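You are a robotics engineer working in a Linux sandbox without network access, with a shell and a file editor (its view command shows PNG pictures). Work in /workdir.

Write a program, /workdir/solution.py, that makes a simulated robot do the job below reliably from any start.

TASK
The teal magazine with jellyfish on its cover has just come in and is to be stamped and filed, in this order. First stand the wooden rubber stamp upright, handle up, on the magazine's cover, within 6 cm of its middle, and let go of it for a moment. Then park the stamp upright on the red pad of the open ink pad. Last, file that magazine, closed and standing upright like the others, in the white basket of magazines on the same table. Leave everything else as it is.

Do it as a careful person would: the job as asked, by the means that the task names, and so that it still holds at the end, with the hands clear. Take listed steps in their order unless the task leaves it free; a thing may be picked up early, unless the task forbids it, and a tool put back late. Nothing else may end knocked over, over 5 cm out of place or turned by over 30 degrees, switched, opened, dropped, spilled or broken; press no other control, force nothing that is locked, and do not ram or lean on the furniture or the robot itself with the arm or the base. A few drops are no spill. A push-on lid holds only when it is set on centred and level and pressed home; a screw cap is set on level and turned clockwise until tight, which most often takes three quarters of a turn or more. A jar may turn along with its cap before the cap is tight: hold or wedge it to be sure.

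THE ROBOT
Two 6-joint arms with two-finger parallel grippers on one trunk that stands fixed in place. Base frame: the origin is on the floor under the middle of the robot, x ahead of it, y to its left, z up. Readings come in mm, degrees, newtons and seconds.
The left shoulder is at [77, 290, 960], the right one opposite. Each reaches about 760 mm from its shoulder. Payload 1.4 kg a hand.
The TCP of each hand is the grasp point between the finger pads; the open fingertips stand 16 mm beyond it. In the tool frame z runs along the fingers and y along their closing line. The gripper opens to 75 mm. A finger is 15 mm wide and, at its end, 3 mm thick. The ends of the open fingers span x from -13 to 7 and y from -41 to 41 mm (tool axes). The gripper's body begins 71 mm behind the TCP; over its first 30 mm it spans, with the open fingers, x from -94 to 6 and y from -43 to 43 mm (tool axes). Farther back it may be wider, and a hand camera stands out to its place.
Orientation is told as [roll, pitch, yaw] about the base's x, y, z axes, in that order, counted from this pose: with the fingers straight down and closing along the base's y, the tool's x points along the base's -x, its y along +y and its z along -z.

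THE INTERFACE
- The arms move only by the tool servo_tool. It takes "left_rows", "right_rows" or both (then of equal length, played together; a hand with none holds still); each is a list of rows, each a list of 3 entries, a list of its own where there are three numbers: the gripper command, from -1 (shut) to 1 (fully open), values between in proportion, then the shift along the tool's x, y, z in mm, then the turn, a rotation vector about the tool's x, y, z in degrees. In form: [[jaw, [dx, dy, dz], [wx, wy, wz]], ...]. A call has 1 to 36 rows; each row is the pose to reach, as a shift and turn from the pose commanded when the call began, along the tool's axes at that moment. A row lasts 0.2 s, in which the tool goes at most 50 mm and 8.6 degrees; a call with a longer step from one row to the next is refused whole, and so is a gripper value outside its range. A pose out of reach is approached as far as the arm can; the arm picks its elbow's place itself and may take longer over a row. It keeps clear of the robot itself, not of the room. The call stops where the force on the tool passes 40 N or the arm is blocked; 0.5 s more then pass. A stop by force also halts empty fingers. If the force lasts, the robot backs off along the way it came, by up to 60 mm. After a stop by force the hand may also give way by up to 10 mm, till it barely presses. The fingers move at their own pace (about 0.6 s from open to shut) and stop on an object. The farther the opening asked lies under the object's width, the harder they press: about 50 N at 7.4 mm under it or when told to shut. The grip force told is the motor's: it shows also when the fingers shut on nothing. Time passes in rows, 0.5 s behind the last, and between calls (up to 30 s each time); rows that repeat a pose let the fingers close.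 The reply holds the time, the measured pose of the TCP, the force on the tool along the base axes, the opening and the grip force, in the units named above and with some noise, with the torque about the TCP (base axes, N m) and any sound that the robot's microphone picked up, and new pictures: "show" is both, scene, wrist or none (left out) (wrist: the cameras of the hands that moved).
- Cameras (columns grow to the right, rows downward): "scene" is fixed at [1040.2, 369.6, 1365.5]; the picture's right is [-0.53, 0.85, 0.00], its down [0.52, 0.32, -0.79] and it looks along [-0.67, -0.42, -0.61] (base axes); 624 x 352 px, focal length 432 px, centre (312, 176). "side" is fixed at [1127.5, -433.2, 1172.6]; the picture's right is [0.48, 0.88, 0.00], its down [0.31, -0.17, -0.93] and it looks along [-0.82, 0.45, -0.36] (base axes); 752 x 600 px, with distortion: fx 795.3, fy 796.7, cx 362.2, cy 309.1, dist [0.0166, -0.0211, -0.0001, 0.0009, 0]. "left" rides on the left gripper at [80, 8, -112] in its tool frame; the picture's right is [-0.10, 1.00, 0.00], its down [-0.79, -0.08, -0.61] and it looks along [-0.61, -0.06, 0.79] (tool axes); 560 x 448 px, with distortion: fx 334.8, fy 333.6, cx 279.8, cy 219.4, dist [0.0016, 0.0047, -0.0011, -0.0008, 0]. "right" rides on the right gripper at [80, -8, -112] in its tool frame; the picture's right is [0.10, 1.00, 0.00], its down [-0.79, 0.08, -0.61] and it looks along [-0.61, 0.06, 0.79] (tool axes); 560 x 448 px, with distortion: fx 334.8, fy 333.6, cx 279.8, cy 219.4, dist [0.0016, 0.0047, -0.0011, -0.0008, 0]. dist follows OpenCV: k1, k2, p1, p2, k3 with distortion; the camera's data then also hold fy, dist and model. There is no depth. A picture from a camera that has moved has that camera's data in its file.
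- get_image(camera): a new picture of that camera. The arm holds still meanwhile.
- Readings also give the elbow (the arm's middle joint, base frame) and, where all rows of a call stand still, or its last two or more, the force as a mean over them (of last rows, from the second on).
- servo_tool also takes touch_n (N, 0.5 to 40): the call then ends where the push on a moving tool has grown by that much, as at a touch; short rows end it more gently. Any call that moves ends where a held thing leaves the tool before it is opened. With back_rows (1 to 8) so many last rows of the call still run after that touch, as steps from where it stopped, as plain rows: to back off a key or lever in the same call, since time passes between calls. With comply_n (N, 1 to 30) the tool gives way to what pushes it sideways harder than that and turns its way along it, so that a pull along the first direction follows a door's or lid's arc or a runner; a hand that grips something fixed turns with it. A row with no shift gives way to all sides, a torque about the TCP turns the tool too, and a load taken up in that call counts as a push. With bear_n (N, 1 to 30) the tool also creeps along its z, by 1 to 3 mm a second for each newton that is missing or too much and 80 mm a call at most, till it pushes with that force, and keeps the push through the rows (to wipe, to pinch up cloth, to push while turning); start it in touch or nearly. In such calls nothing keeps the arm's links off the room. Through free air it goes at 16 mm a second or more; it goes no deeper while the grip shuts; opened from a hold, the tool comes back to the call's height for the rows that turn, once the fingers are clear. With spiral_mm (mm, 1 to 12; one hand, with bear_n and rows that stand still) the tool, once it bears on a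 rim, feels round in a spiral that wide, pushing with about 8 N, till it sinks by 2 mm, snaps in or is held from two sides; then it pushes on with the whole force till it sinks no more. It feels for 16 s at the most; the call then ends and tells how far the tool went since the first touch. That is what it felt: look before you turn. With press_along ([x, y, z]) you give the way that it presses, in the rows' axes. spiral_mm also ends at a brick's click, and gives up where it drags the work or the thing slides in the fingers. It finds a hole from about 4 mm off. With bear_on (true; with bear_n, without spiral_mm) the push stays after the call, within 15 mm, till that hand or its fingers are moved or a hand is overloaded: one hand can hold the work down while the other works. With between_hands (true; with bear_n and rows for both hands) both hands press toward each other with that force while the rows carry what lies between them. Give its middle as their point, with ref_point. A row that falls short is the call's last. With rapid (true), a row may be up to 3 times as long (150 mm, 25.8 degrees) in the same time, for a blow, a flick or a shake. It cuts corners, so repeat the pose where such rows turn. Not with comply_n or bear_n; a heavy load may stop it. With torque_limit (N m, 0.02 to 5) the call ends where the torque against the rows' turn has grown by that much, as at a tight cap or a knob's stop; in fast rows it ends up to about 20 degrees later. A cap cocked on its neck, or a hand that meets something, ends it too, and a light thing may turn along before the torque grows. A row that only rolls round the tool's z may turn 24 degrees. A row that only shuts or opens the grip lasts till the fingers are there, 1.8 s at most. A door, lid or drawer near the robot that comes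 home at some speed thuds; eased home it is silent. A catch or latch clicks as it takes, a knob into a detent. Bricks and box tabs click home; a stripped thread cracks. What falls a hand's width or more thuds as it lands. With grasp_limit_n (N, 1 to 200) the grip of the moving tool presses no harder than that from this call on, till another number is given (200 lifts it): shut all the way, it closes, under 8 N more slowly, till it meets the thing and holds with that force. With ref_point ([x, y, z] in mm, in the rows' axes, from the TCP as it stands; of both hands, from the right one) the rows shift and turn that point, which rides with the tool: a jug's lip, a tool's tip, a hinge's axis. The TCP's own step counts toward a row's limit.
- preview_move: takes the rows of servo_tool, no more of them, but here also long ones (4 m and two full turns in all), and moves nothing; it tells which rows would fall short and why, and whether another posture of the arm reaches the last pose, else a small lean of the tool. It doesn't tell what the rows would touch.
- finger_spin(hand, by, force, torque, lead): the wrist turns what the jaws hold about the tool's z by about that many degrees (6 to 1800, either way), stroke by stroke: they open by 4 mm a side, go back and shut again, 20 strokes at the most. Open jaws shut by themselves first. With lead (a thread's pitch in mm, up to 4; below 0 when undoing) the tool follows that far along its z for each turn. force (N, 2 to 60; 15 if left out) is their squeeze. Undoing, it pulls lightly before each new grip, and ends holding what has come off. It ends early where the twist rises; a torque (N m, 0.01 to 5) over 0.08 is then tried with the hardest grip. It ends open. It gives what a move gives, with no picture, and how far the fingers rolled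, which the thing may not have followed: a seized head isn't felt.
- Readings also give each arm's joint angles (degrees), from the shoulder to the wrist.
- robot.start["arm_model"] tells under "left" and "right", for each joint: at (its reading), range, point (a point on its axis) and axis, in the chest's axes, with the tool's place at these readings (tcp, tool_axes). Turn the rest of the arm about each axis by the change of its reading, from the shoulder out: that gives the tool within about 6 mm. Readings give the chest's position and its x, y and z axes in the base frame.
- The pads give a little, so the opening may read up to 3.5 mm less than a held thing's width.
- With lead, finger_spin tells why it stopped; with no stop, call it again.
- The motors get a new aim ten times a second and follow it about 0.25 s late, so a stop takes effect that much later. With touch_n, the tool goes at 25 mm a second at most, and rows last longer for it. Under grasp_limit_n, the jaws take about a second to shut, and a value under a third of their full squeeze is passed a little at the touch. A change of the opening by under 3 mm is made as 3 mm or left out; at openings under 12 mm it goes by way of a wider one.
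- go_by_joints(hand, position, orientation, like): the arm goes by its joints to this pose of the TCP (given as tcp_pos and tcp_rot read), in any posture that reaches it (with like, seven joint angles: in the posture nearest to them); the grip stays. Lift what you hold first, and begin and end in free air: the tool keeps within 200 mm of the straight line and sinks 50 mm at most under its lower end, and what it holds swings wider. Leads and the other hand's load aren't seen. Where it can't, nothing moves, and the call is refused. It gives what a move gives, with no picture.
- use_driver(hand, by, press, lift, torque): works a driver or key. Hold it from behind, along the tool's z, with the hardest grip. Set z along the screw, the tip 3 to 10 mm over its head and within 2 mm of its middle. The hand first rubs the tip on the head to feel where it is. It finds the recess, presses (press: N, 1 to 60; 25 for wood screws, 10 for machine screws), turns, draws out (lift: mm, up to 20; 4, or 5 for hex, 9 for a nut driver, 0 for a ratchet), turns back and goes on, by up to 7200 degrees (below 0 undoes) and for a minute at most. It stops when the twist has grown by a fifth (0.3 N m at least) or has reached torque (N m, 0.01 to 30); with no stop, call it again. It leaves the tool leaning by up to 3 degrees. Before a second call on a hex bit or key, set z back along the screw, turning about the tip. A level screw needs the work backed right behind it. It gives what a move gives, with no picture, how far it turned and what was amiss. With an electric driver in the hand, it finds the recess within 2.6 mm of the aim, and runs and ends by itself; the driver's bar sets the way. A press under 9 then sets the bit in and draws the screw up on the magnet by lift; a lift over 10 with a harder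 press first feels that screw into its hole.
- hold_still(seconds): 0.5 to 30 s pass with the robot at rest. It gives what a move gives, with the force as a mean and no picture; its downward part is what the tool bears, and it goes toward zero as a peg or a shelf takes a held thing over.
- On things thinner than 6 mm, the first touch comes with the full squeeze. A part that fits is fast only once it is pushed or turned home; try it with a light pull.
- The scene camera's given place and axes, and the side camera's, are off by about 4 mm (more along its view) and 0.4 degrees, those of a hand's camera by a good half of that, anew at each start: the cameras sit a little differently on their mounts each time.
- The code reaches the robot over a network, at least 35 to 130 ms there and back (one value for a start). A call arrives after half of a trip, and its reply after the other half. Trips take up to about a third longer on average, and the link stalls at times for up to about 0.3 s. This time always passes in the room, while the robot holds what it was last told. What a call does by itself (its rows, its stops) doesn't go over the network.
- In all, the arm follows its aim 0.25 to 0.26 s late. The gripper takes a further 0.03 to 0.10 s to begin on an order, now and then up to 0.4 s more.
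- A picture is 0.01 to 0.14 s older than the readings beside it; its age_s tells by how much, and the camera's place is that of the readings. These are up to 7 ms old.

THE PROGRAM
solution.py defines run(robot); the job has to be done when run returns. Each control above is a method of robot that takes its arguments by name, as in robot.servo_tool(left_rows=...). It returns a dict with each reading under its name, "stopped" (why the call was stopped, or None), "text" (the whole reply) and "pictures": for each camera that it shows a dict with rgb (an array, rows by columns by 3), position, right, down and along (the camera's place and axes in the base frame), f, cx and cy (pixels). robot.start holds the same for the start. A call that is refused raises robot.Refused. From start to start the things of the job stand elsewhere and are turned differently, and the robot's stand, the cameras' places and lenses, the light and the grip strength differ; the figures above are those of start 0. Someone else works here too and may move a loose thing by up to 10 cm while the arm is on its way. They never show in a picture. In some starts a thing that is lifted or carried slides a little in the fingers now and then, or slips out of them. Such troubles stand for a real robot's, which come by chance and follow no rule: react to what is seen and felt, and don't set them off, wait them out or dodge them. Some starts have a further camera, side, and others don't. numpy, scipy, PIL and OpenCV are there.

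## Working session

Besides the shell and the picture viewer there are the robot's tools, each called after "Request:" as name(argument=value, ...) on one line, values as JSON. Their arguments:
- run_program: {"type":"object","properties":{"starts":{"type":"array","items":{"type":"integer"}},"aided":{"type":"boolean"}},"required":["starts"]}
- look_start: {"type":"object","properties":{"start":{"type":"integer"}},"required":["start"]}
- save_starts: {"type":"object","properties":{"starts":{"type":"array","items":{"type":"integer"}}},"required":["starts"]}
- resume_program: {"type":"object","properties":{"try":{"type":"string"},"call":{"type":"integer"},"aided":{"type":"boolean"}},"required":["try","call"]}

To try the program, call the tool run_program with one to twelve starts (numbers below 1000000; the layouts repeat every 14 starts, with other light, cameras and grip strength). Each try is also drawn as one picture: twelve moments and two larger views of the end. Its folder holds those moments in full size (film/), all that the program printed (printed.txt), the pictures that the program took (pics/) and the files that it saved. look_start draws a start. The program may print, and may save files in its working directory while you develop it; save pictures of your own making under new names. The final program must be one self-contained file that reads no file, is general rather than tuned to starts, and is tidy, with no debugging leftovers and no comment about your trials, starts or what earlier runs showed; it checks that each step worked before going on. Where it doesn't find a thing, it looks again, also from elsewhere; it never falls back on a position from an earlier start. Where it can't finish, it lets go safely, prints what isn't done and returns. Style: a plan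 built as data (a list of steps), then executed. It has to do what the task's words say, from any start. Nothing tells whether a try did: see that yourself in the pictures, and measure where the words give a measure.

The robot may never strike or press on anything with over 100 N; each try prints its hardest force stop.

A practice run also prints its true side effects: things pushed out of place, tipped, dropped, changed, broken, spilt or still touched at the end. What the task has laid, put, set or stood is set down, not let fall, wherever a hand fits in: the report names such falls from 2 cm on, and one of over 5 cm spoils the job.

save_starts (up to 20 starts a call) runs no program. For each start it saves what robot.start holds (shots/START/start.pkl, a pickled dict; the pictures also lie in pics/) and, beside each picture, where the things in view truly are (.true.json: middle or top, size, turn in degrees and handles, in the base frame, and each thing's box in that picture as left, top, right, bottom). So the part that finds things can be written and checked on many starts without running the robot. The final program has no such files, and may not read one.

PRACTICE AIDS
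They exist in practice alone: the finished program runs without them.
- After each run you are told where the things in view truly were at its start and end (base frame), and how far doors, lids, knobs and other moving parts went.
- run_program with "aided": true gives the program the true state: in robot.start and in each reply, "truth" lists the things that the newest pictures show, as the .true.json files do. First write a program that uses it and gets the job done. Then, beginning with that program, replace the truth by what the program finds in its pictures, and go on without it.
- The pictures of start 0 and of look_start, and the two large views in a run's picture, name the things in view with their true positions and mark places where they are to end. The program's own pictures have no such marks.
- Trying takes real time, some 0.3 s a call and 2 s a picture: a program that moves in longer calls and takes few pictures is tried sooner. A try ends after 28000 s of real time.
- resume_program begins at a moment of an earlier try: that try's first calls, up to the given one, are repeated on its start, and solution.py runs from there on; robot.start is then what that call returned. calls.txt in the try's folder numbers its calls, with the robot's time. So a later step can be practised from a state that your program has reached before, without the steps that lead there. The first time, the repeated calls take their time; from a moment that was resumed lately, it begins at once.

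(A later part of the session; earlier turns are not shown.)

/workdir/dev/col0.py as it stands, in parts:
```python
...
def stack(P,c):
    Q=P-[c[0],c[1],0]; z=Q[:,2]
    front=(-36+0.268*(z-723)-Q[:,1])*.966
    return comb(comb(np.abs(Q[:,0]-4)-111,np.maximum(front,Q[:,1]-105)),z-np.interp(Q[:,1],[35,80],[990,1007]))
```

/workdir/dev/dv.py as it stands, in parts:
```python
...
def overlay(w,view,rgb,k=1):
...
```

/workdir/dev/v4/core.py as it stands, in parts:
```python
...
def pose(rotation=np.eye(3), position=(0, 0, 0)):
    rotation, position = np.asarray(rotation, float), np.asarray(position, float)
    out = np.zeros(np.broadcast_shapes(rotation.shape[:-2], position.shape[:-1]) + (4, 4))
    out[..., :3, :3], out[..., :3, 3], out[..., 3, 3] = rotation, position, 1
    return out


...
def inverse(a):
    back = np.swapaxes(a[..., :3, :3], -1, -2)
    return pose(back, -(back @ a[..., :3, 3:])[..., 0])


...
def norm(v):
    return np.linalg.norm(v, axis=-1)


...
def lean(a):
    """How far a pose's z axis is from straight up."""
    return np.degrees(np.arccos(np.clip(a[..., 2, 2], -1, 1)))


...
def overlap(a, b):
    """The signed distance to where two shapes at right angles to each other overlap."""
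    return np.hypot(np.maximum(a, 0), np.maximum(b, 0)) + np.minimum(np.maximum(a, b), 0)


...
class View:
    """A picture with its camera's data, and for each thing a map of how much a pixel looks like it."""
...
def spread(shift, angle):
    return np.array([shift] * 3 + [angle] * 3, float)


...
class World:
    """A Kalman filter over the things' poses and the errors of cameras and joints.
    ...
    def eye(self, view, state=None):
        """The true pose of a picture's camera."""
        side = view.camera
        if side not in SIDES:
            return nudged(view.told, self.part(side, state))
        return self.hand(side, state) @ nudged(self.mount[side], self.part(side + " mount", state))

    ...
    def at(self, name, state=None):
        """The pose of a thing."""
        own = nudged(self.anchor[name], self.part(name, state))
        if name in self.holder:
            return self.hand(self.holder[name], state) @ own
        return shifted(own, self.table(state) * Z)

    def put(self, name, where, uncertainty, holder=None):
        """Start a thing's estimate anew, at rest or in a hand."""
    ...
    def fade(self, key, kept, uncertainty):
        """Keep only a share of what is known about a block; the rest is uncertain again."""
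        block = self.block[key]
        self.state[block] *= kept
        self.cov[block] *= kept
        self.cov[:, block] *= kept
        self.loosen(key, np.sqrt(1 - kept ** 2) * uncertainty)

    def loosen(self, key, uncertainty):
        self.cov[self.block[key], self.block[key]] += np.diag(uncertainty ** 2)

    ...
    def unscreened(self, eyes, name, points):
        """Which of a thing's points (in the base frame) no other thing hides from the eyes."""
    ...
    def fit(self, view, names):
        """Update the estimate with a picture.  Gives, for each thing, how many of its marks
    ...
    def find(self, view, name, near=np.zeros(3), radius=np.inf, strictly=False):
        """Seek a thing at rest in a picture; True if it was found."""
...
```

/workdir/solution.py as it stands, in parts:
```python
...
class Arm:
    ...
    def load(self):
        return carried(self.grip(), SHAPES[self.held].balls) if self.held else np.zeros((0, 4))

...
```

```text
truly, at the start (base frame, mm): rubber stamp middle [377.0, 163.0, 759.0], turned -158.0 degrees; magazine middle [560.0, -10.0, 819.0], turned 0.0 degrees; ink pad top [410.0, -276.0, 734.0], turned -121.0 degrees; magazine middle [481.0, 382.0, 858.0], turned 0.0 degrees; front half of issue one middle [481.0, 380.0, 858.0], turned to -0.0 degrees (shut 0.0, open 178.0); magazine middle [476.0, 358.0, 864.0], turned 0.0 degrees; front half of issue six middle [476.0, 356.0, 865.0], turned to -0.0 degrees (shut 0.0, open 178.0); magazine middle [480.0, 368.0, 860.0], turned 0.0 degrees; front half of issue four middle [480.0, 365.0, 861.0], turned to -0.0 degrees (shut 0.0, open 178.0); magazine middle [481.0, 372.0, 856.0], turned 0.0 degrees; front half of issue three middle [481.0, 369.0, 856.0], turned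 to -0.0 degrees (shut 0.0, open 178.0); front half of issue fourteen middle [560.0, -10.0, 822.0], turned to -0.0 degrees (shut 0.0, open 178.0); magazine middle [491.0, 378.0, 863.0], turned 0.0 degrees; front half of issue two middle [491.0, 376.0, 864.0], turned to -0.0 degrees (shut 0.0, open 178.0); plastic basket middle [510.0, -10.0, 769.0], turned 0.0 degrees; magazine middle [477.0, 348.0, 862.0], turned 0.0 degrees
truly, at the end (base frame, mm): rubber stamp middle [410.0, -275.0, 773.0], turned -121.0 degrees; magazine middle [478.0, 296.0, 855.0], turned 0.0 degrees; ink pad top [410.0, -276.0, 734.0], turned -121.0 degrees; front half of issue six middle [476.0, 356.0, 865.0], turned to -0.0 degrees (shut 0.0, open 178.0); magazine middle [476.0, 358.0, 864.0], turned 0.0 degrees; magazine middle [477.0, 348.0, 862.0], turned 0.0 degrees; front half of issue eight middle [477.0, 345.0, 862.0], turned to -0.0 degrees (shut 0.0, open 178.0); front half of issue four middle [480.0, 365.0, 861.0], turned to -0.0 degrees (shut 0.0, open 178.0); magazine middle [480.0, 368.0, 860.0], turned 0.0 degrees; front half of issue two middle [490.0, 376.0, 864.0], turned to -0.0 degrees (shut 0.0, open 178.0); magazine middle [490.0, 378.0, 863.0], turned 0.0 degrees; front half of issue three middle [481.0, 370.0, 856.0], turned to -0.0 degrees (shut 0.0, open 178.0); magazine middle [481.0, 372.0, 856.0], turned 0.0 degrees; magazine middle [481.0, 352.0, 857.0], turned 0.0 degrees; front half of issue seven middle [481.0, 350.0, 857.0], turned to -0.0 degrees (shut 0.0, open 178.0); front half of issue five middle [479.0, 359.0, 854.0], turned to -0.0 degrees (shut 0.0, open 178.0)
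truly, parts that move: front half of issue one turns from 0 (shut) to 178 (open) degrees: -0 at the start, -0 to -0 on the way, -0 at the end; front half of issue six turns from 0 (shut) to 178 (open) degrees: -0 at the start, -0 to -0 on the way, -0 at the end; front half of issue four turns from 0 (shut) to 178 (open) degrees: -0 at the start, -0 to -0 on the way, -0 at the end; front half of issue three turns from 0 (shut) to 178 (open) degrees: -0 at the start, -0 to -0 on the way, -0 at the end; front half of issue fourteen turns from 0 (shut) to 178 (open) degrees: -0 at the start, -0 to -0 on the way, -0 at the end; front half of issue two turns from 0 (shut) to 178 (open) degrees: -0 at the start, -0 to -0 on the way, -0 at the end; front half of issue eight turns from 0 (shut) to 178 (open) degrees: -0 at the start, -0 to -0 on the way, -0 at the end; front half of issue thirteen turns from 0 (shut) to 178 (open) degrees: -0 at the start, -0 to -0 on the way, -0 at the end

start 5007: the program ran to its end; ended at 278 s after 114 calls; force stops 0; side effects: none; picture: runs/021_start5007/film.png
truly, at the start (base frame, mm): rubber stamp middle [378.0, 136.0, 759.0], turned -23.0 degrees; magazine middle [560.0, -10.0, 819.0], turned 0.0 degrees; ink pad top [439.0, -313.0, 734.0], turned 81.0 degrees; front half of issue thirteen middle [482.0, 301.0, 857.0], turned to -0.0 degrees (shut 0.0, open 178.0); magazine middle [482.0, 304.0, 856.0], turned 0.0 degrees; front half of issue twelve middle [487.0, 313.0, 858.0], turned to -0.0 degrees (shut 0.0, open 178.0); front half of issue eleven middle [479.0, 324.0, 859.0], turned to -0.0 degrees (shut 0.0, open 178.0); magazine middle [487.0, 315.0, 857.0], turned 0.0 degrees; magazine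 middle [479.0, 326.0, 858.0], turned 0.0 degrees; front half of issue ten middle [483.0, 335.0, 860.0], turned to -0.0 degrees (shut 0.0, open 178.0); magazine middle [483.0, 337.0, 859.0], turned 0.0 degrees; front half of issue eight middle [477.0, 345.0, 862.0], turned to -0.0 degrees (shut 0.0, open 178.0); magazine middle [477.0, 348.0, 862.0], turned 0.0 degrees; front half of issue nine middle [482.0, 339.0, 855.0], turned to -0.0 degrees (shut 0.0, open 178.0); magazine middle [482.0, 342.0, 855.0], turned 0.0 degrees; front half of issue six middle [476.0, 355.0, 865.0], turned to -0.0 degrees (shut 0.0, open 178.0)
truly, at the end (base frame, mm): rubber stamp middle [441.0, -313.0, 773.0], turned 81.0 degrees; magazine middle [480.0, 296.0, 855.0], turned 0.0 degrees; ink pad top [439.0, -313.0, 734.0], turned 81.0 degrees; magazine middle [476.0, 358.0, 864.0], turned 0.0 degrees; front half of issue six middle [476.0, 356.0, 865.0], turned to -0.0 degrees (shut 0.0, open 178.0); magazine middle [477.0, 348.0, 862.0], turned 0.0 degrees; front half of issue eight middle [477.0, 345.0, 862.0], turned to -0.0 degrees (shut 0.0, open 178.0); front half of issue four middle [480.0, 365.0, 861.0], turned to -0.0 degrees (shut 0.0, open 178.0); magazine middle [480.0, 368.0, 860.0], turned 0.0 degrees; front half of issue two middle [491.0, 376.0, 864.0], turned to -0.0 degrees (shut 0.0, open 178.0); magazine middle [491.0, 378.0, 863.0], turned 0.0 degrees; front half of issue three middle [481.0, 369.0, 856.0], turned to -0.0 degrees (shut 0.0, open 178.0); magazine middle [481.0, 372.0, 856.0], turned 0.0 degrees; magazine middle [481.0, 352.0, 857.0], turned 0.0 degrees; front half of issue seven middle [481.0, 349.0, 857.0], turned to -0.0 degrees (shut 0.0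, open 178.0); front half of issue five middle [479.0, 359.0, 854.0], turned to -0.0 degrees (shut 0.0, open 178.0)
truly, parts that move: front half of issue thirteen turns from 0 (shut) to 178 (open) degrees: -0 at the start, -0 to -0 on the way, -0 at the end; front half of issue twelve turns from 0 (shut) to 178 (open) degrees: -0 at the start, -0 to -0 on the way, -0 at the end; front half of issue eleven turns from 0 (shut) to 178 (open) degrees: -0 at the start, -0 to -0 on the way, -0 at the end; front half of issue ten turns from 0 (shut) to 178 (open) degrees: -0 at the start, -0 to -0 on the way, -0 at the end; front half of issue eight turns from 0 (shut) to 178 (open) degrees: -0 at the start, -0 to -0 on the way, -0 at the end; front half of issue nine turns from 0 (shut) to 178 (open) degrees: -0 at the start, -0 to -0 on the way, -0 at the end; front half of issue six turns from 0 (shut) to 178 (open) degrees: -0 at the start, -0 to -0 on the way, -0 at the end; front half of issue four turns from 0 (shut) to 178 (open) degrees: -0 at the start, -0 to -0 on the way, -0 at the end

start 5008: the program ran to its end; ended at 271 s after 120 calls; force stops 0; side effects: none; picture: runs/021_start5008/film.png
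truly, at the start (base frame, mm): rubber stamp middle [445.0, 70.0, 759.0], turned 154.0 degrees; magazine middle [560.0, -110.0, 819.0], turned 0.0 degrees; ink pad top [436.0, -299.0, 734.0], turned -88.0 degrees; white plastic basket top [480.0, 200.0, 723.0], turned 0.0 degrees; magazine middle [481.0, 282.0, 858.0], turned 0.0 degrees; front half of issue one middle [481.0, 280.0, 858.0], turned to -0.0 degrees (shut 0.0, open 178.0); magazine middle [480.0, 267.0, 860.0], turned 0.0 degrees; magazine middle [481.0, 272.0, 856.0], turned 0.0 degrees; magazine middle [491.0, 278.0, 863.0], turned 0.0 degrees; front half of issue four middle [480.0, 265.0, 861.0], turned to -0.0 degrees (shut 0.0, open 178.0); magazine middle [476.0, 258.0, 864.0], turned 0.0 degrees; front half of issue three middle [481.0, 269.0, 856.0], turned to -0.0 degrees (shut 0.0, open 178.0); front half of issue two middle [491.0, 275.0, 864.0], turned to -0.0 degrees (shut 0.0, open 178.0); front half of issue six middle [476.0, 255.0, 865.0], turned to -0.0 degrees (shut 0.0, open 178.0); magazine middle [479.0, 261.0, 853.0], turned 0.0 degrees; front half of issue five middle [479.0, 259.0, 854.0], turned to -0.0 degrees (shut 0.0, open 178.0)
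truly, at the end (base frame, mm): rubber stamp middle [441.0, -299.0, 773.0], turned 92.0 degrees; magazine middle [480.0, 195.0, 855.0], turned 0.0 degrees; ink pad top [436.0, -299.0, 734.0], turned -88.0 degrees; magazine middle [476.0, 258.0, 864.0], turned 0.0 degrees; front half of issue six middle [476.0, 256.0, 865.0], turned to -0.0 degrees (shut 0.0, open 178.0); magazine middle [480.0, 268.0, 860.0], turned 0.0 degrees; magazine middle [491.0, 278.0, 863.0], turned 0.0 degrees; front half of issue four middle [480.0, 265.0, 861.0], turned to -0.0 degrees (shut 0.0, open 178.0); front half of issue two middle [491.0, 276.0, 864.0], turned to -0.0 degrees (shut 0.0, open 178.0); magazine middle [481.0, 272.0, 856.0], turned 0.0 degrees; front half of issue three middle [481.0, 269.0, 856.0], turned to -0.0 degrees (shut 0.0, open 178.0); magazine middle [477.0, 248.0, 862.0], turned 0.0 degrees; front half of issue eight middle [477.0, 245.0, 862.0], turned to -0.0 degrees (shut 0.0, open 178.0); magazine middle [479.0, 262.0, 853.0], turned 0.0 degrees; front half of issue five middle [479.0, 259.0, 854.0], turned to -0.0 degrees (shut 0.0, open 178.0); magazine middle [481.0, 252.0, 857.0], turned 0.0 degrees
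truly, parts that move: front half of issue one turns from 0 (shut) to 178 (open) degrees: -0 at the start, -0 to -0 on the way, -0 at the end; front half of issue four turns from 0 (shut) to 178 (open) degrees: -0 at the start, -0 to -0 on the way, -0 at the end; front half of issue three turns from 0 (shut) to 178 (open) degrees: -0 at the start, -0 to -0 on the way, -0 at the end; front half of issue two turns from 0 (shut) to 178 (open) degrees: -0 at the start, -0 to -0 on the way, -0 at the end; front half of issue six turns from 0 (shut) to 178 (open) degrees: -0 at the start, -0 to -0 on the way, -0 at the end; front half of issue five turns from 0 (shut) to 178 (open) degrees: -0 at the start, -0 to -0 on the way, -0 at the end; front half of issue eight turns from 0 (shut) to 178 (open) degrees: -0 at the start, -0 to -0 on the way, -0 at the end; front half of issue fourteen turns from 0 (shut) to 178 (open) degrees: -0 at the start, -0 to -0 on the way, -0 at the end

start 5009: the program ran to its end; ended at 269 s after 122 calls; force stops 0; side effects: none; picture: runs/021_start5009/film.png
truly, at the start (base frame, mm): rubber stamp middle [392.0, 141.0, 759.0], turned 107.0 degrees; magazine middle [610.0, -10.0, 819.0], turned 0.0 degrees; ink pad top [440.0, -280.0, 734.0], turned 145.0 degrees; front half of issue thirteen middle [532.0, 301.0, 857.0], turned to -0.0 degrees (shut 0.0, open 178.0); magazine middle [532.0, 304.0, 856.0], turned 0.0 degrees; front half of issue eleven middle [529.0, 324.0, 859.0], turned to -0.0 degrees (shut 0.0, open 178.0); front half of issue twelve middle [537.0, 313.0, 858.0], turned to -0.0 degrees (shut 0.0, open 178.0); magazine middle [529.0, 326.0, 858.0], turned 0.0 degrees; magazine middle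 [537.0, 315.0, 857.0], turned 0.0 degrees; front half of issue ten middle [533.0, 335.0, 860.0], turned to -0.0 degrees (shut 0.0, open 178.0); front half of issue eight middle [527.0, 345.0, 862.0], turned to -0.0 degrees (shut 0.0, open 178.0); magazine middle [533.0, 337.0, 859.0], turned 0.0 degrees; magazine middle [527.0, 348.0, 862.0], turned 0.0 degrees; front half of issue nine middle [532.0, 339.0, 855.0], turned to -0.0 degrees (shut 0.0, open 178.0); ink pad middle [419.0, -310.0, 728.0], turned 145.0 degrees; magazine middle [532.0, 342.0, 855.0], turned 0.0 degrees
truly, at the end (base frame, mm): rubber stamp middle [440.0, -282.0, 773.0], turned -34.0 degrees; magazine middle [529.0, 295.0, 855.0], turned 0.0 degrees; ink pad top [440.0, -280.0, 734.0], turned 145.0 degrees; magazine middle [526.0, 358.0, 864.0], turned 0.0 degrees; front half of issue six middle [526.0, 356.0, 865.0], turned to -0.0 degrees (shut 0.0, open 178.0); magazine middle [527.0, 348.0, 862.0], turned 0.0 degrees; front half of issue eight middle [527.0, 345.0, 862.0], turned to -0.0 degrees (shut 0.0, open 178.0); front half of issue four middle [530.0, 365.0, 861.0], turned to -0.0 degrees (shut 0.0, open 178.0); magazine middle [530.0, 368.0, 860.0], turned 0.0 degrees; front half of issue one middle [531.0, 380.0, 858.0], turned to -0.0 degrees (shut 0.0, open 178.0); magazine middle [531.0, 382.0, 858.0], turned 0.0 degrees; front half of issue three middle [531.0, 369.0, 856.0], turned to -0.0 degrees (shut 0.0, open 178.0); magazine middle [531.0, 372.0, 856.0], turned 0.0 degrees; front half of issue two middle [541.0, 375.0, 864.0], turned to -0.0 degrees (shut 0.0, open 178.0); magazine middle [541.0, 378.0, 863.0], turned 0.0 degrees; magazine middle [531.0, 352.0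, 857.0], turned 0.0 degrees
truly, parts that move: front half of issue thirteen turns from 0 (shut) to 178 (open) degrees: -0 at the start, -0 to -0 on the way, -0 at the end; front half of issue eleven turns from 0 (shut) to 178 (open) degrees: -0 at the start, -0 to -0 on the way, -0 at the end; front half of issue twelve turns from 0 (shut) to 178 (open) degrees: -0 at the start, -0 to -0 on the way, -0 at the end; front half of issue ten turns from 0 (shut) to 178 (open) degrees: -0 at the start, -0 to -0 on the way, -0 at the end; front half of issue eight turns from 0 (shut) to 178 (open) degrees: -0 at the start, -0 to -0 on the way, -0 at the end; front half of issue nine turns from 0 (shut) to 178 (open) degrees: -0 at the start, -0 to -0 on the way, -0 at the end; front half of issue six turns from 0 (shut) to 178 (open) degrees: -0 at the start, -0 to -0 on the way, -0 at the end; front half of issue four turns from 0 (shut) to 178 (open) degrees: -0 at the start, -0 to -0 on the way, -0 at the end

start 5010: the program ran to its end; ended at 283 s after 122 calls; force stops 0; side effects: none; picture: runs/021_start5010/film.png
truly, at the start (base frame, mm): rubber stamp middle [393.0, -12.0, 759.0], turned 96.0 degrees; magazine middle [610.0, -10.0, 819.0], turned 0.0 degrees; ink pad top [488.0, -231.0, 734.0], turned -131.0 degrees; white plastic basket top [530.0, 300.0, 723.0], turned 0.0 degrees; front half of issue thirteen middle [532.0, 301.0, 857.0], turned to -0.0 degrees (shut 0.0, open 178.0); magazine middle [532.0, 304.0, 856.0], turned 0.0 degrees; front half of issue twelve middle [537.0, 313.0, 858.0], turned to -0.0 degrees (shut 0.0, open 178.0); front half of issue eleven middle [529.0, 324.0, 859.0], turned to -0.0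 degrees (shut 0.0, open 178.0); magazine middle [537.0, 315.0, 857.0], turned 0.0 degrees; magazine middle [529.0, 326.0, 858.0], turned 0.0 degrees; ink pad middle [515.0, -255.0, 728.0], turned -131.0 degrees; front half of issue ten middle [533.0, 335.0, 860.0], turned to -0.0 degrees (shut 0.0, open 178.0); magazine middle [533.0, 337.0, 859.0], turned 0.0 degrees; front half of issue eight middle [527.0, 345.0, 862.0], turned to -0.0 degrees (shut 0.0, open 178.0); front half of issue nine middle [532.0, 339.0, 855.0], turned to -0.0 degrees (shut 0.0, open 178.0); magazine middle [527.0, 348.0, 862.0], turned 0.0 degrees
truly, at the end (base frame, mm): rubber stamp middle [490.0, -232.0, 773.0], turned -130.0 degrees; magazine middle [533.0, 295.0, 855.0], turned 0.0 degrees; ink pad top [488.0, -231.0, 734.0], turned -131.0 degrees; magazine middle [526.0, 358.0, 864.0], turned 0.0 degrees; front half of issue six middle [526.0, 356.0, 865.0], turned to -0.0 degrees (shut 0.0, open 178.0); magazine middle [527.0, 348.0, 862.0], turned 0.0 degrees; front half of issue eight middle [527.0, 345.0, 862.0], turned to -0.0 degrees (shut 0.0, open 178.0); front half of issue four middle [530.0, 365.0, 861.0], turned to -0.0 degrees (shut 0.0, open 178.0); magazine middle [530.0, 368.0, 860.0], turned 0.0 degrees; front half of issue two middle [541.0, 375.0, 864.0], turned to -0.0 degrees (shut 0.0, open 178.0); magazine middle [541.0, 378.0, 863.0], turned 0.0 degrees; magazine middle [529.0, 362.0, 853.0], turned 0.0 degrees; magazine middle [531.0, 352.0, 857.0], turned 0.0 degrees; front half of issue five middle [529.0, 359.0, 854.0], turned to -0.0 degrees (shut 0.0, open 178.0); front half of issue seven middle [531.0, 349.0, 857.0], turned to -0.0 degrees (shut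 0.0, open 178.0); magazine middle [533.0, 337.0, 859.0], turned 0.0 degrees
truly, parts that move: front half of issue thirteen turns from 0 (shut) to 178 (open) degrees: -0 at the start, -0 to -0 on the way, -0 at the end; front half of issue twelve turns from 0 (shut) to 178 (open) degrees: -0 at the start, -0 to -0 on the way, -0 at the end; front half of issue eleven turns from 0 (shut) to 178 (open) degrees: -0 at the start, -0 to -0 on the way, -0 at the end; front half of issue ten turns from 0 (shut) to 178 (open) degrees: -0 at the start, -0 to -0 on the way, -0 at the end; front half of issue eight turns from 0 (shut) to 178 (open) degrees: -0 at the start, -0 to -0 on the way, -0 at the end; front half of issue nine turns from 0 (shut) to 178 (open) degrees: -0 at the start, -0 to -0 on the way, -0 at the end; front half of issue six turns from 0 (shut) to 178 (open) degrees: -0 at the start, -0 to -0 on the way, -0 at the end; front half of issue four turns from 0 (shut) to 178 (open) degrees: -0 at the start, -0 to -0 on the way, -0 at the end

start 5011: the program ran to its end; ended at 267 s after 112 calls; force stops 0; side effects: none; picture: runs/021_start5011/film.png
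truly, at the start (base frame, mm): rubber stamp middle [380.0, 144.0, 759.0], turned -46.0 degrees; magazine middle [560.0, -10.0, 819.0], turned 0.0 degrees; ink pad top [461.0, -363.0, 734.0], turned 66.0 degrees; front half of issue thirteen middle [482.0, 301.0, 857.0], turned to -0.0 degrees (shut 0.0, open 178.0); magazine middle [482.0, 304.0, 856.0], turned 0.0 degrees; front half of issue twelve middle [487.0, 313.0, 858.0], turned to -0.0 degrees (shut 0.0, open 178.0); magazine middle [487.0, 315.0, 857.0], turned 0.0 degrees; front half of issue eleven middle [479.0, 324.0, 859.0], turned to -0.0 degrees (shut 0.0, open 178.0); magazine middle [479.0, 326.0, 858.0], turned 0.0 degrees; front half of issue ten middle [483.0, 335.0, 860.0], turned to -0.0 degrees (shut 0.0, open 178.0); magazine middle [483.0, 337.0, 859.0], turned 0.0 degrees; front half of issue eight middle [477.0, 345.0, 862.0], turned to -0.0 degrees (shut 0.0, open 178.0); front half of issue nine middle [482.0, 339.0, 855.0], turned to -0.0 degrees (shut 0.0, open 178.0); magazine middle [477.0, 348.0, 862.0], turned 0.0 degrees; magazine middle [482.0, 342.0, 855.0], turned 0.0 degrees; front half of issue six middle [476.0, 355.0, 865.0], turned to -0.0 degrees (shut 0.0, open 178.0)
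truly, at the end (base frame, mm): rubber stamp middle [462.0, -362.0, 773.0], turned 66.0 degrees; magazine middle [480.0, 294.0, 855.0], turned 0.0 degrees; ink pad top [461.0, -363.0, 734.0], turned 66.0 degrees; front half of issue six middle [476.0, 356.0, 865.0], turned to -0.0 degrees (shut 0.0, open 178.0); magazine middle [476.0, 358.0, 864.0], turned 0.0 degrees; magazine middle [477.0, 348.0, 862.0], turned 0.0 degrees; front half of issue eight middle [477.0, 345.0, 862.0], turned to -0.0 degrees (shut 0.0, open 178.0); front half of issue four middle [480.0, 365.0, 861.0], turned to -0.0 degrees (shut 0.0, open 178.0); magazine middle [480.0, 368.0, 860.0], turned 0.0 degrees; front half of issue one middle [481.0, 380.0, 858.0], turned to -0.0 degrees (shut 0.0, open 178.0); magazine middle [481.0, 382.0, 858.0], turned 0.0 degrees; front half of issue two middle [491.0, 375.0, 864.0], turned to -0.0 degrees (shut 0.0, open 178.0); magazine middle [491.0, 378.0, 863.0], turned 0.0 degrees; front half of issue three middle [481.0, 369.0, 856.0], turned to -0.0 degrees (shut 0.0, open 178.0); magazine middle [481.0, 372.0, 856.0], turned 0.0 degrees; magazine middle [481.0, 352.0, 857.0], turned 0.0 degrees
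truly, parts that move: front half of issue thirteen turns from 0 (shut) to 178 (open) degrees: -0 at the start, -0 to -0 on the way, -0 at the end; front half of issue twelve turns from 0 (shut) to 178 (open) degrees: -0 at the start, -0 to -0 on the way, -0 at the end; front half of issue eleven turns from 0 (shut) to 178 (open) degrees: -0 at the start, -0 to -0 on the way, -0 at the end; front half of issue ten turns from 0 (shut) to 178 (open) degrees: -0 at the start, -0 to -0 on the way, -0 at the end; front half of issue eight turns from 0 (shut) to 178 (open) degrees: -0 at the start, -0 to -0 on the way, -0 at the end; front half of issue nine turns from 0 (shut) to 178 (open) degrees: -0 at the start, -0 to -0 on the way, -0 at the end; front half of issue six turns from 0 (shut) to 178 (open) degrees: -0 at the start, -0 to -0 on the way, -0 at the end; front half of issue four turns from 0 (shut) to 178 (open) degrees: -0 at the start, -0 to -0 on the way, -0 at the end
```

```bash
cd /workdir; cat runs/021_*/printed.txt | wc -c; ls runs/021_start5000/pics | head -40 | tr '\n' ' '; cat > dev/t48.py <<'EOF'
import sys,glob,json,numpy as np,cv2
C={0:(610,-60),1:(560,-60),2:(560,-110),3:(560,-60),4:(560,-60),5:(610,-10),6:(560,-110),7:(560,-60),8:(560,-10),9:(560,-10),10:(560,-110),11:(610,-10),12:(610,-10),13:(560,-10)}
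tiles=[]
for d in sorted(glob.glob('/workdir/runs/021_*')):
    s=int(d.split('start')[1]); c=np.array([*C[s%14],823.])
    files=[f for f in sorted(glob.glob(d+'/pics/*_scene.png')) if not f.endswith('000_scene.png')]
    f=files[4]; js=[j for j in (f[:-4]+'.json',d+'/pics/000_scene.json') if glob.glob(j)][0]; cam=json.load(open(js))
    R=np.array([cam['right'],cam['down'],cam['along']]); P=lambda p:((q:=(p-cam['position'])@R.T)[...,:2]/q[...,2:]*cam['f']+[cam['cx'],cam['cy']])
    I=cv2.imread(f); k=3; u=P(c); x0,y0=int(u[0]-52),int(u[1]-62)
    T=cv2.resize(np.clip(I[y0:y0+100,x0:x0+104].astype(float)*1.5,0,255).astype(np.uint8),None,fx=k,fy=k,interpolation=cv2.INTER_CUBIC)
    a=np.radians(np.arange(0,361,6)); ring=c+60*np.stack([np.cos(a),np.sin(a),0*a],-1)
    cv2.polylines(T,[((P(ring)-[x0,y0]+.5)*k).astype(np.int32)],False,(0,255,255),1); cv2.drawMarker(T,tuple(((u-[x0,y0]+.5)*k).astype(int).tolist()),(0,255,255),0,8)
    cv2.putText(T,str(s),(4,292),0,.6,(255,255,255),2); tiles.append(T)
cv2.imwrite('/workdir/view/cover.png',np.vstack([np.hstack(tiles[i:i+4]) for i in (0,4,8)]))
EOF
python3 dev/t48.py
```

```text
0
000_left.json 000_left.png 000_right.json 000_right.png 000_scene.json 000_scene.png 000_side.json 000_side.png 004_right.json 004_right.png 007_right.json 007_right.png 011_right.json 011_right.png 014_right.json 014_right.png 017_right.json 017_right.png 020_right.json 020_right.png 025_right.json 025_right.png 026_scene.json 026_scene.png 031_right.json 031_right.png 032_scene.json 032_scene.png 034_right.json 034_right.png 035_scene.json 035_scene.png 038_right.json 038_right.png 039_scene.json 039_scene.png 046_right.json 046_right.png 047_scene.json 047_scene.png 
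```

View /workdir/view/cover.png

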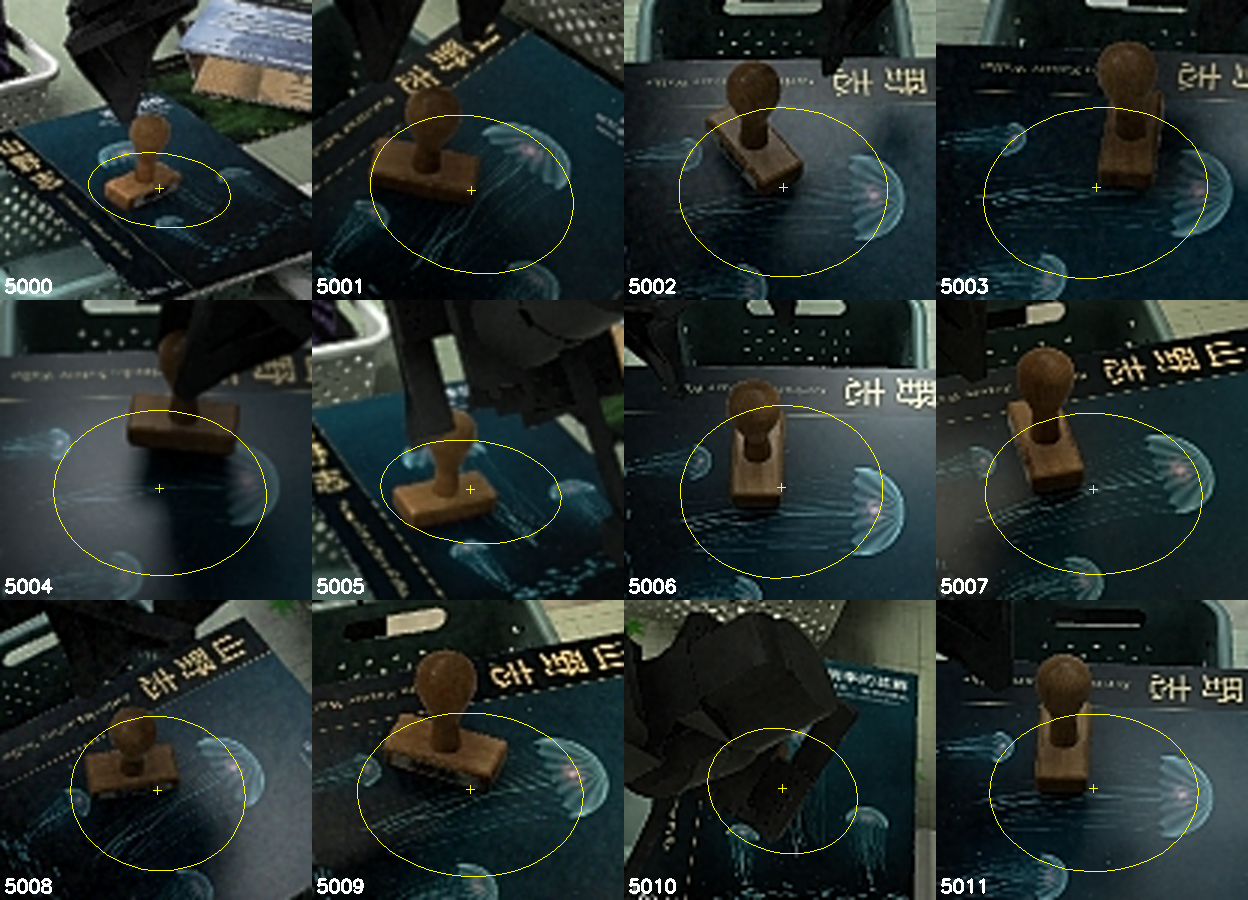

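```bash
cd /workdir && for s in 5004 5010; do ls runs/021_start$s/pics/*.png | xargs -n1 basename | sed 's/.png//' | sed -n 4,36p | tr '\n' ' '; echo; done; cat > dev/t49.py <<'EOF'
import sys,glob,json,numpy as np,cv2
def tile(s,f,c,ring=True):
    cam=json.load(open(f[:-4]+'.json')); I=np.clip(cv2.imread(f)*1.4,0,255).astype(np.uint8)
    R=np.array([cam['right'],cam['down'],cam['along']]); P=lambda p:((q:=(p-cam['position'])@R.T)[...,:2]/q[...,2:]*cam['f']+[cam['cx'],cam['cy']])
    if 'scene' in f:
        a=np.radians(np.arange(0,361,6)); u=P(c); x0,y0=int(u[0]-62),int(u[1]-60)
        T=cv2.resize(I[y0:y0+100,x0:x0+125],(400,320),interpolation=cv2.INTER_CUBIC)
        cv2.polylines(T,[((P(c+60*np.stack([np.cos(a),np.sin(a),0*a],-1))-[x0,y0]+.5)*3.2).astype(np.int32)],False,(0,255,255),1)
    else: T=cv2.resize(I,(400,320))
    cv2.putText(T,f'{s} '+f.split('/')[-1][:-4],(4,312),0,.6,(255,255,255),2); return T
rows=[]
for s,c,k in ((5004,(560,-110,823.),5),(5010,(610,-10,823.),4)):
    A=sorted(glob.glob(f'/workdir/runs/021_start{s}/pics/*.png'))[4:]; i=A.index([f for f in A if 'scene' in f][k])
    rows.append(np.hstack([tile(s,f,np.array(c)) for f in (A[i-1],A[i],A[i+1])]))
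cv2.imwrite('/workdir/view/cover2.png',np.vstack(rows))
EOF
python3 dev/t49.py
```

```text
000_side 004_right 009_right 012_right 013_scene 015_right 020_right 022_right 028_left 030_left 034_left 038_left 044_left 045_scene 048_left 049_scene 051_left 052_scene 054_left 055_scene 061_left 062_scene 067_right 070_right 072_right 074_right 079_right 080_scene 084_right 085_scene 087_right 088_scene 091_right 
000_side 004_right 007_right 012_right 014_right 019_right 024_right 032_right 033_scene 038_right 039_scene 041_right 042_scene 044_right 045_scene 051_right 052_scene 055_right 057_right 060_right 062_right 067_right 068_scene 071_right 072_scene 074_right 075_scene 079_right 080_scene 086_right 087_scene 091_left 093_left 
```

View /workdir/view/cover2.png

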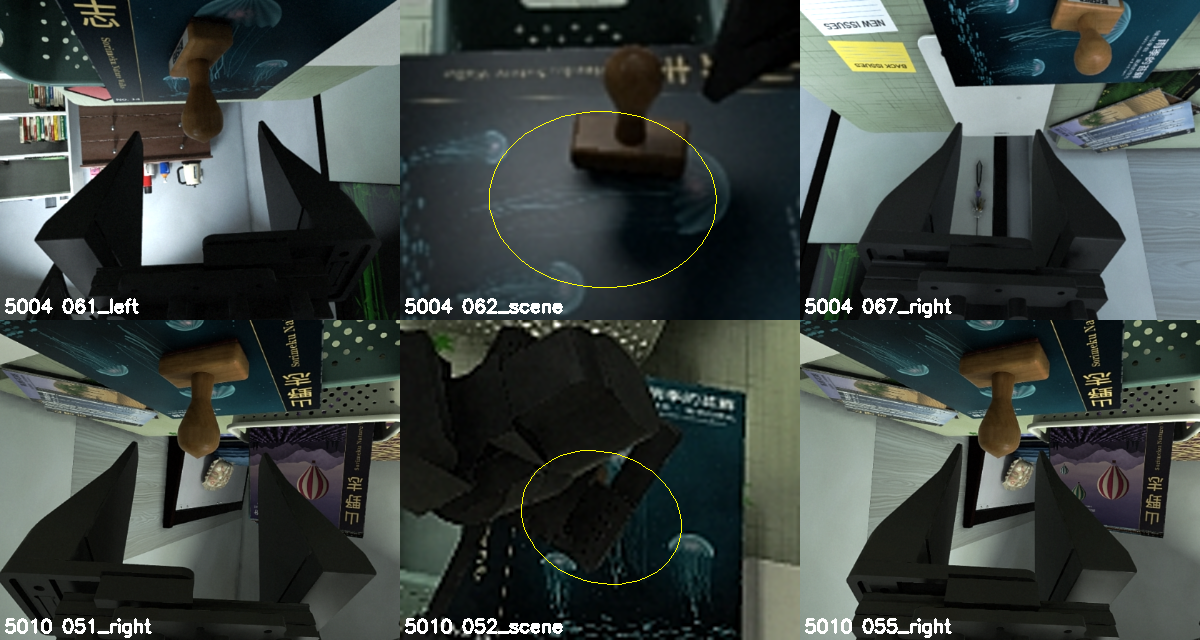

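```bash
cd /workdir/dev && cat > t50.py <<'EOF'
from dv import *
import json
st=load(12); w=World(st); w.fade('table',0,np.array([.1]))
f='/workdir/runs/021_start5010/pics/051_right'; cam=json.load(open(f+'.json')); rgb=cv2.imread(f+'.png')[...,::-1].copy()
v=View('scene',{**cam,'rgb':rgb},{}); w.in_sight=lambda view,name,p: w.unscreened(w.eye(view)[:3,3],name,p)
w.put('magazine',pose(position=(610,-10,820.6)),spread(.3,.1)); w.put('tray',pose(position=(560,-10,720)),spread(.3,.1))
w.loosen('scene',spread(8,3)); print(w.fit(v,['magazine','tray']))
print(w.find(v,'stamp',np.array([610,-10,0.]),110)); own=inverse(w.at('magazine'))@w.at('stamp')
print('offset',own[:3,3].round(1),'distance',norm(own[:2,3]).round(1),'lean',lean(own).round(1))
cv2.imwrite('/workdir/view/cover3.png',overlay(w,v,rgb)[:230])
EOF
export OPENBLAS_NUM_THREADS=1; python3 t50.py; cmp /workdir/solution.py /workdir/dev/core.py && echo same
```

```text
{'magazine': (111, np.float64(0.9279279279279279)), 'tray': (6, np.float64(0.8333333333333334))}
True
offset [-25.6 -16.4   2.4] distance 30.4 lean 0.0
same
```

View /workdir/view/cover3.png

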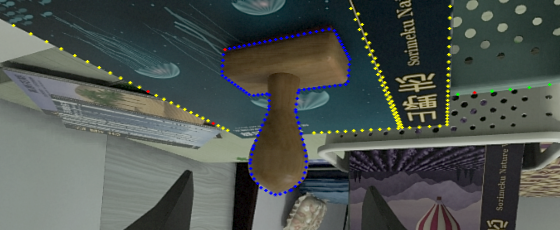

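View /workdir/runs/021_start5010/film.png

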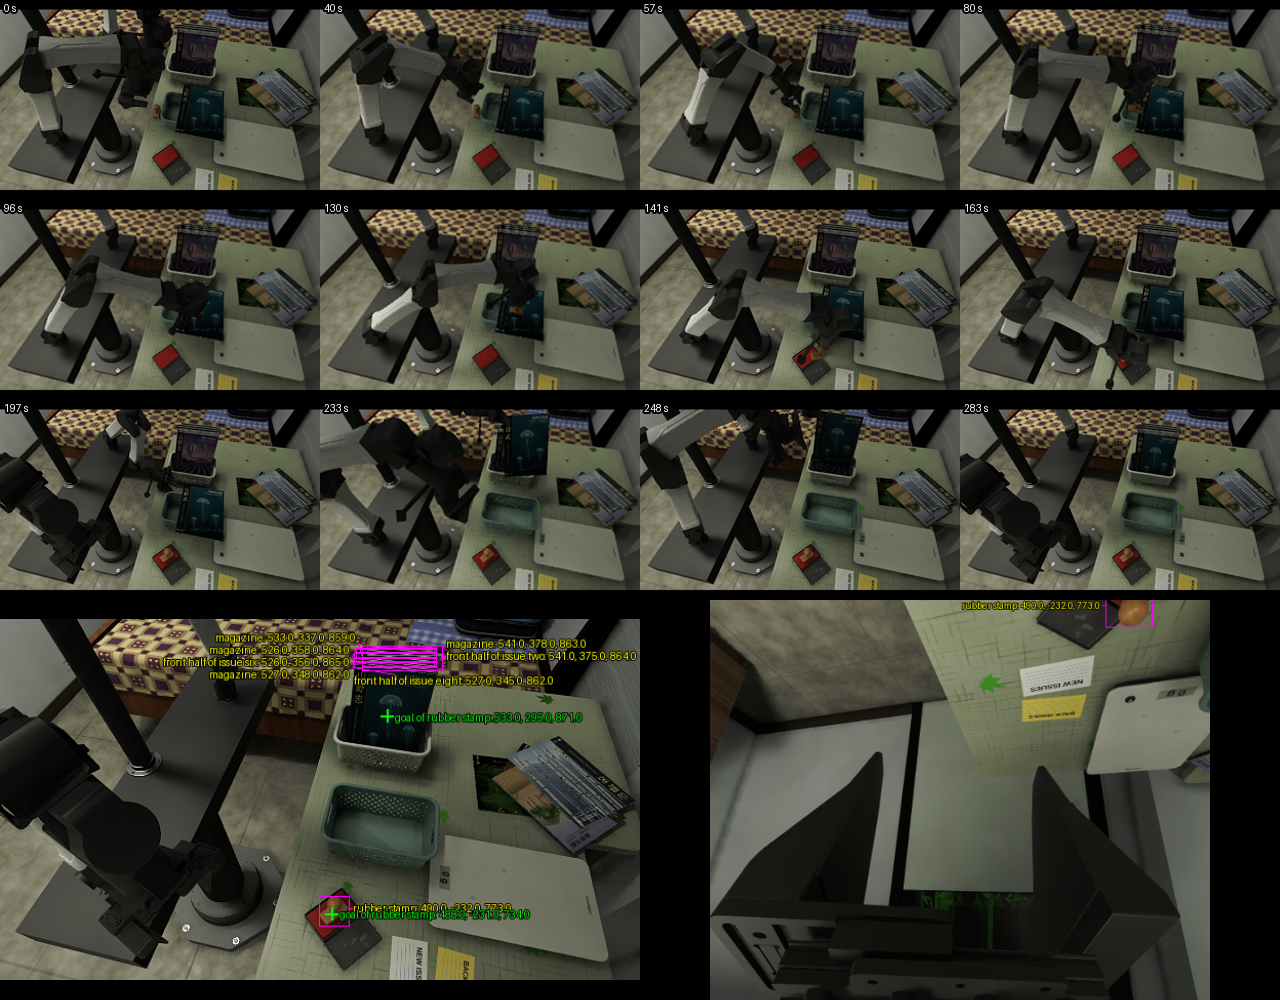

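```bash
cd /workdir && cmp solution.py dev/core.py && echo same && python3 -m py_compile solution.py && wc -l solution.py && grep -nE "open\(|np\.load|pickle|imread|imwrite|truth|\.save\(" solution.py; grep -n "#" solution.py | head -60; sed -n 1,40p solution.py; tail -70 solution.py
```

```text
same
1524 solution.py
18:DOWN = np.diag([-1.0, 1.0, -1.0])       # the tool's axes at orientation [0, 0, 0]
26:# ---------------------------------------------------------------- geometry
27:# Poses are 4 x 4 matrices; the helpers also take stacks of them.
139:# ---------------------------------------------------------------- the robot's build
142:WRIST = np.array([-44.0, 0.0, -166.0])  # where the last two axes meet, in the tool frame
236:# ---------------------------------------------------------------- the things
237:# The magazine's frame: origin in its middle, spine at -x, head at +y, cover at +z.
238:# The others' origins are in the middle of their feet; the basket's issues lean toward its +y.
240:TABLE = 720.0                           # the first guess of the table's height
242:RIM, RIM_X, RIM_Y = 98.0, 135.5, 88.5   # both baskets
244:FRONT_FOOT, FRONT_LEAN = -37.0, 15.0    # the cover of the foremost filed issue
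246:PAD_REACH = 110.0                       # how far its open lid lies from its middle
308:# parts: convex pieces whose outline is sought; tube: that outline is a line this thick, not an
309:# edge; spacing: of the points along it; radius: of its last part, roughly; rests: its poses on a
310:# surface, each with the turns to try; solid: the distance to it; balls: its shape when carried.
328:# force: of the grip; widths: the openings at which the fingers hold the thing; lift: how far it is
329:# raised at first; slip: how far it may slide and turn about the TCP in one move (tool axes).
335:# ---------------------------------------------------------------- pictures
426:# ---------------------------------------------------------------- the estimate
437:# Marks: points on a thing's outline, their outward normals in a picture, and its pixels per mm there.
439:FLAT = ("magazine", "basket", "pad")    # their outlines tell nothing at a grazing angle
440:FEWEST = 12                             # marks that must show for a thing to count as in view
441:ENOUGH = {"magazine": 0.58, "basket": 0.6, "tray": 0.5, "pad": 0.65, "stamp": 0.55}     # share of them met
473:    # -- the robot
517:    # -- the things
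580:    # -- fitting pictures
693:                # Blur swells or shrinks a whole outline by about a pixel: that tells little.
726:        if name == "stamp":             # it may be on a thing, or under one that overhangs
749:                score *= points[:, 1] < 45      # the issues hide the rest of the rim
789:# ---------------------------------------------------------------- moving
791:FAST, STEADY, SLOW = (40, 6), (22, 4), (7, 1.5)         # mm and degrees a row, at the most
792:FRICTION = np.array([0.15, 0.4, 0.2, 0.2, 0.2, 0.2])    # how far each joint trails its aim
793:SAFE, ROOMY = 10.0, 25.0                                # the least clearance on a way; beyond this none is better
794:FREELY = np.array([12, 15, 15, 25, 20, 30])             # how widely detours are sought, by joint
795:# The searches for a way, in turn: the width of the detours, and how much the way may lack of being roomy.
819:        self.way = np.zeros(6)          # which way each joint moved last
849:    # -- planning
914:    # -- acting
1003:# ---------------------------------------------------------------- the job
1017:NEARBY = 130.0                          # how far around its place a missing thing is sought first
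1018:STAND_OFF = 100.0                       # how far short of its aim an arm stops to look again
1020:EDGE_GRIP = np.transpose([-Y, -Z, X])   # fingers along the magazine's head edge, camera inward
1022:# A kind of grip on the stamp.  height: of the TCP on its axis; opening: before the fingers shut;
1023:# tilt: the best one; tilts, rolls, azimuths: those to try, in the stamp's frame.
1031:# origin: the thing's pose before; grip: its pose in the hand; way: the hand's poses and openings.
1039:        self.sure = set()               # things that a hand's camera has seen where they are
1040:        self.doubted = set()            # things that were missed once already
1043:    # -- seeing
1125:        if name == "stamp":             # its knob fits at any turn, so all turns are compared
1165:    # -- handling
1262:    # -- the stamp
1305:            if target:                  # also with the stamp turned a little in the fingers
1386:    # -- the magazine
1479:# ---------------------------------------------------------------- the plan
1480:# A check or an action is a method of Job, followed by its arguments.
"""Stamp the jellyfish magazine, park the stamp on the ink pad, file the magazine.

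One estimate holds the poses of the things and the errors of the cameras and of
the arms' joints; each picture refines it by fitting the things' outlines.
Grasps and paths are chosen by their clearance in that estimate.  The job is
the list PLAN at the end of the file.  Lengths are in mm, angles in degrees.
"""
import functools
import itertools
from collections import namedtuple

import cv2
import numpy as np
from scipy.spatial import cKDTree
from scipy.spatial.transform import Rotation

X, Y, Z = np.eye(3)
DOWN = np.diag([-1.0, 1.0, -1.0])       # the tool's axes at orientation [0, 0, 0]
SIDES = ("left", "right")


class Trouble(Exception):
    """A step can't go on the way it began."""


# ---------------------------------------------------------------- geometry
# Poses are 4 x 4 matrices; the helpers also take stacks of them.

def pose(rotation=np.eye(3), position=(0, 0, 0)):
    rotation, position = np.asarray(rotation, float), np.asarray(position, float)
    out = np.zeros(np.broadcast_shapes(rotation.shape[:-2], position.shape[:-1]) + (4, 4))
    out[..., :3, :3], out[..., :3, 3], out[..., 3, 3] = rotation, position, 1
    return out


def spin(vector):
    """The rotation matrix of a rotation vector."""
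    vector = np.asarray(vector, float)
    flat = Rotation.from_rotvec(vector.reshape(-1, 3), degrees=True).as_matrix()
    return flat.reshape(vector.shape + (3,))
        if self.choose_skew(arm) is None:
            return self.put_back(arm)

        def aim(height):
            return self.slot(height, self.choose_skew(arm) or 0) @ inverse(arm.grip())

        self.use_only("left").travel(aim(130), short=STAND_OFF)
        points = np.vstack([place(self.slot(60), rectangle(HALF_WIDTH, HALF_HEIGHT, 8)),
                            place(world.at("basket"), rectangle(RIM_X, 30, RIM + 5) - 60 * Y)])
        self.watch(self.arms["right"], points, "magazine", (420, 480, 540), [self.slot(60)[:3, 2], Z])
        self.close_in(arm, ["right", "scene"], ["magazine", "basket"], aim, (130, 122, 45))
        arm.settle(aim(-1))
        self.let_go(arm, 22, *self.landing("magazine"))
        arm.glide(shifted(arm.hand, 75 * self.slot(0, leaning=FRONT_LEAN - 3)[:3, 1] - 10 * X))

    def magazine_is_filed(self):
        def as_asked():
            own = inverse(self.world.at("basket")) @ self.world.at("magazine")
            return (own[2, 1] > 0.88 and abs(own[0, 3]) < 25 and abs(own[1, 3]) < RIM_Y
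                    and own[2, 3] < BASKET_FLOOR + HALF_HEIGHT + 10)

        return self.rests("magazine", ["right", "scene"], as_asked)


# ---------------------------------------------------------------- the plan
# A check or an action is a method of Job, followed by its arguments.

Step = namedtuple("Step", "goal check actions")
PLAN = [
    Step("find the things", (Job.all_found,), [(Job.survey,)]),
    Step("stand the stamp on the magazine's cover", (Job.stamp_stands_on, "magazine"),
         [(Job.take_stamp, "magazine"), (Job.set_stamp, "magazine")]),
    Step("park the stamp on the ink pad", (Job.stamp_stands_on, "pad"),
         [(Job.take_stamp, "pad"), (Job.set_stamp, "pad")]),
    Step("file the magazine in the white basket", (Job.magazine_is_filed,),
         [(Job.take_magazine,), (Job.file_magazine,)]),
    Step("see that the stamp is still parked", (Job.stamp_stands_on, "pad"),
         [(Job.take_stamp, "pad"), (Job.set_stamp, "pad")]),
    Step("take the hands clear", (Job.hands_are_clear,), [(Job.clear_hands,)]),
]
TRIES = 7


def attempt(job, step, troubled=False):
    """Carry out a step until its check passes, beginning anew after trouble; False if it never does."""
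    def call(method, *arguments):
        return method(job, *arguments)

    for actions in [step.actions] * TRIES + [[]]:
        try:
            if troubled:
                job.recover()
            troubled = False
            if call(*step.check):
                return True
            for action in actions:
                call(*action)
        except (Trouble, job.robot.Refused) as trouble:
            print("Trouble in trying to %s: %s." % (step.goal, trouble))
            troubled = True
    return False


def run(robot):
    job = Job(robot)
    for number, step in enumerate(PLAN):
        if not attempt(job, step):
            cleared = step is not PLAN[-1] and attempt(job, PLAN[-1], troubled=True)
            print("Not done: %s." % "; ".join(left.goal for left in PLAN[number:len(PLAN) - cleared]))
            return
```

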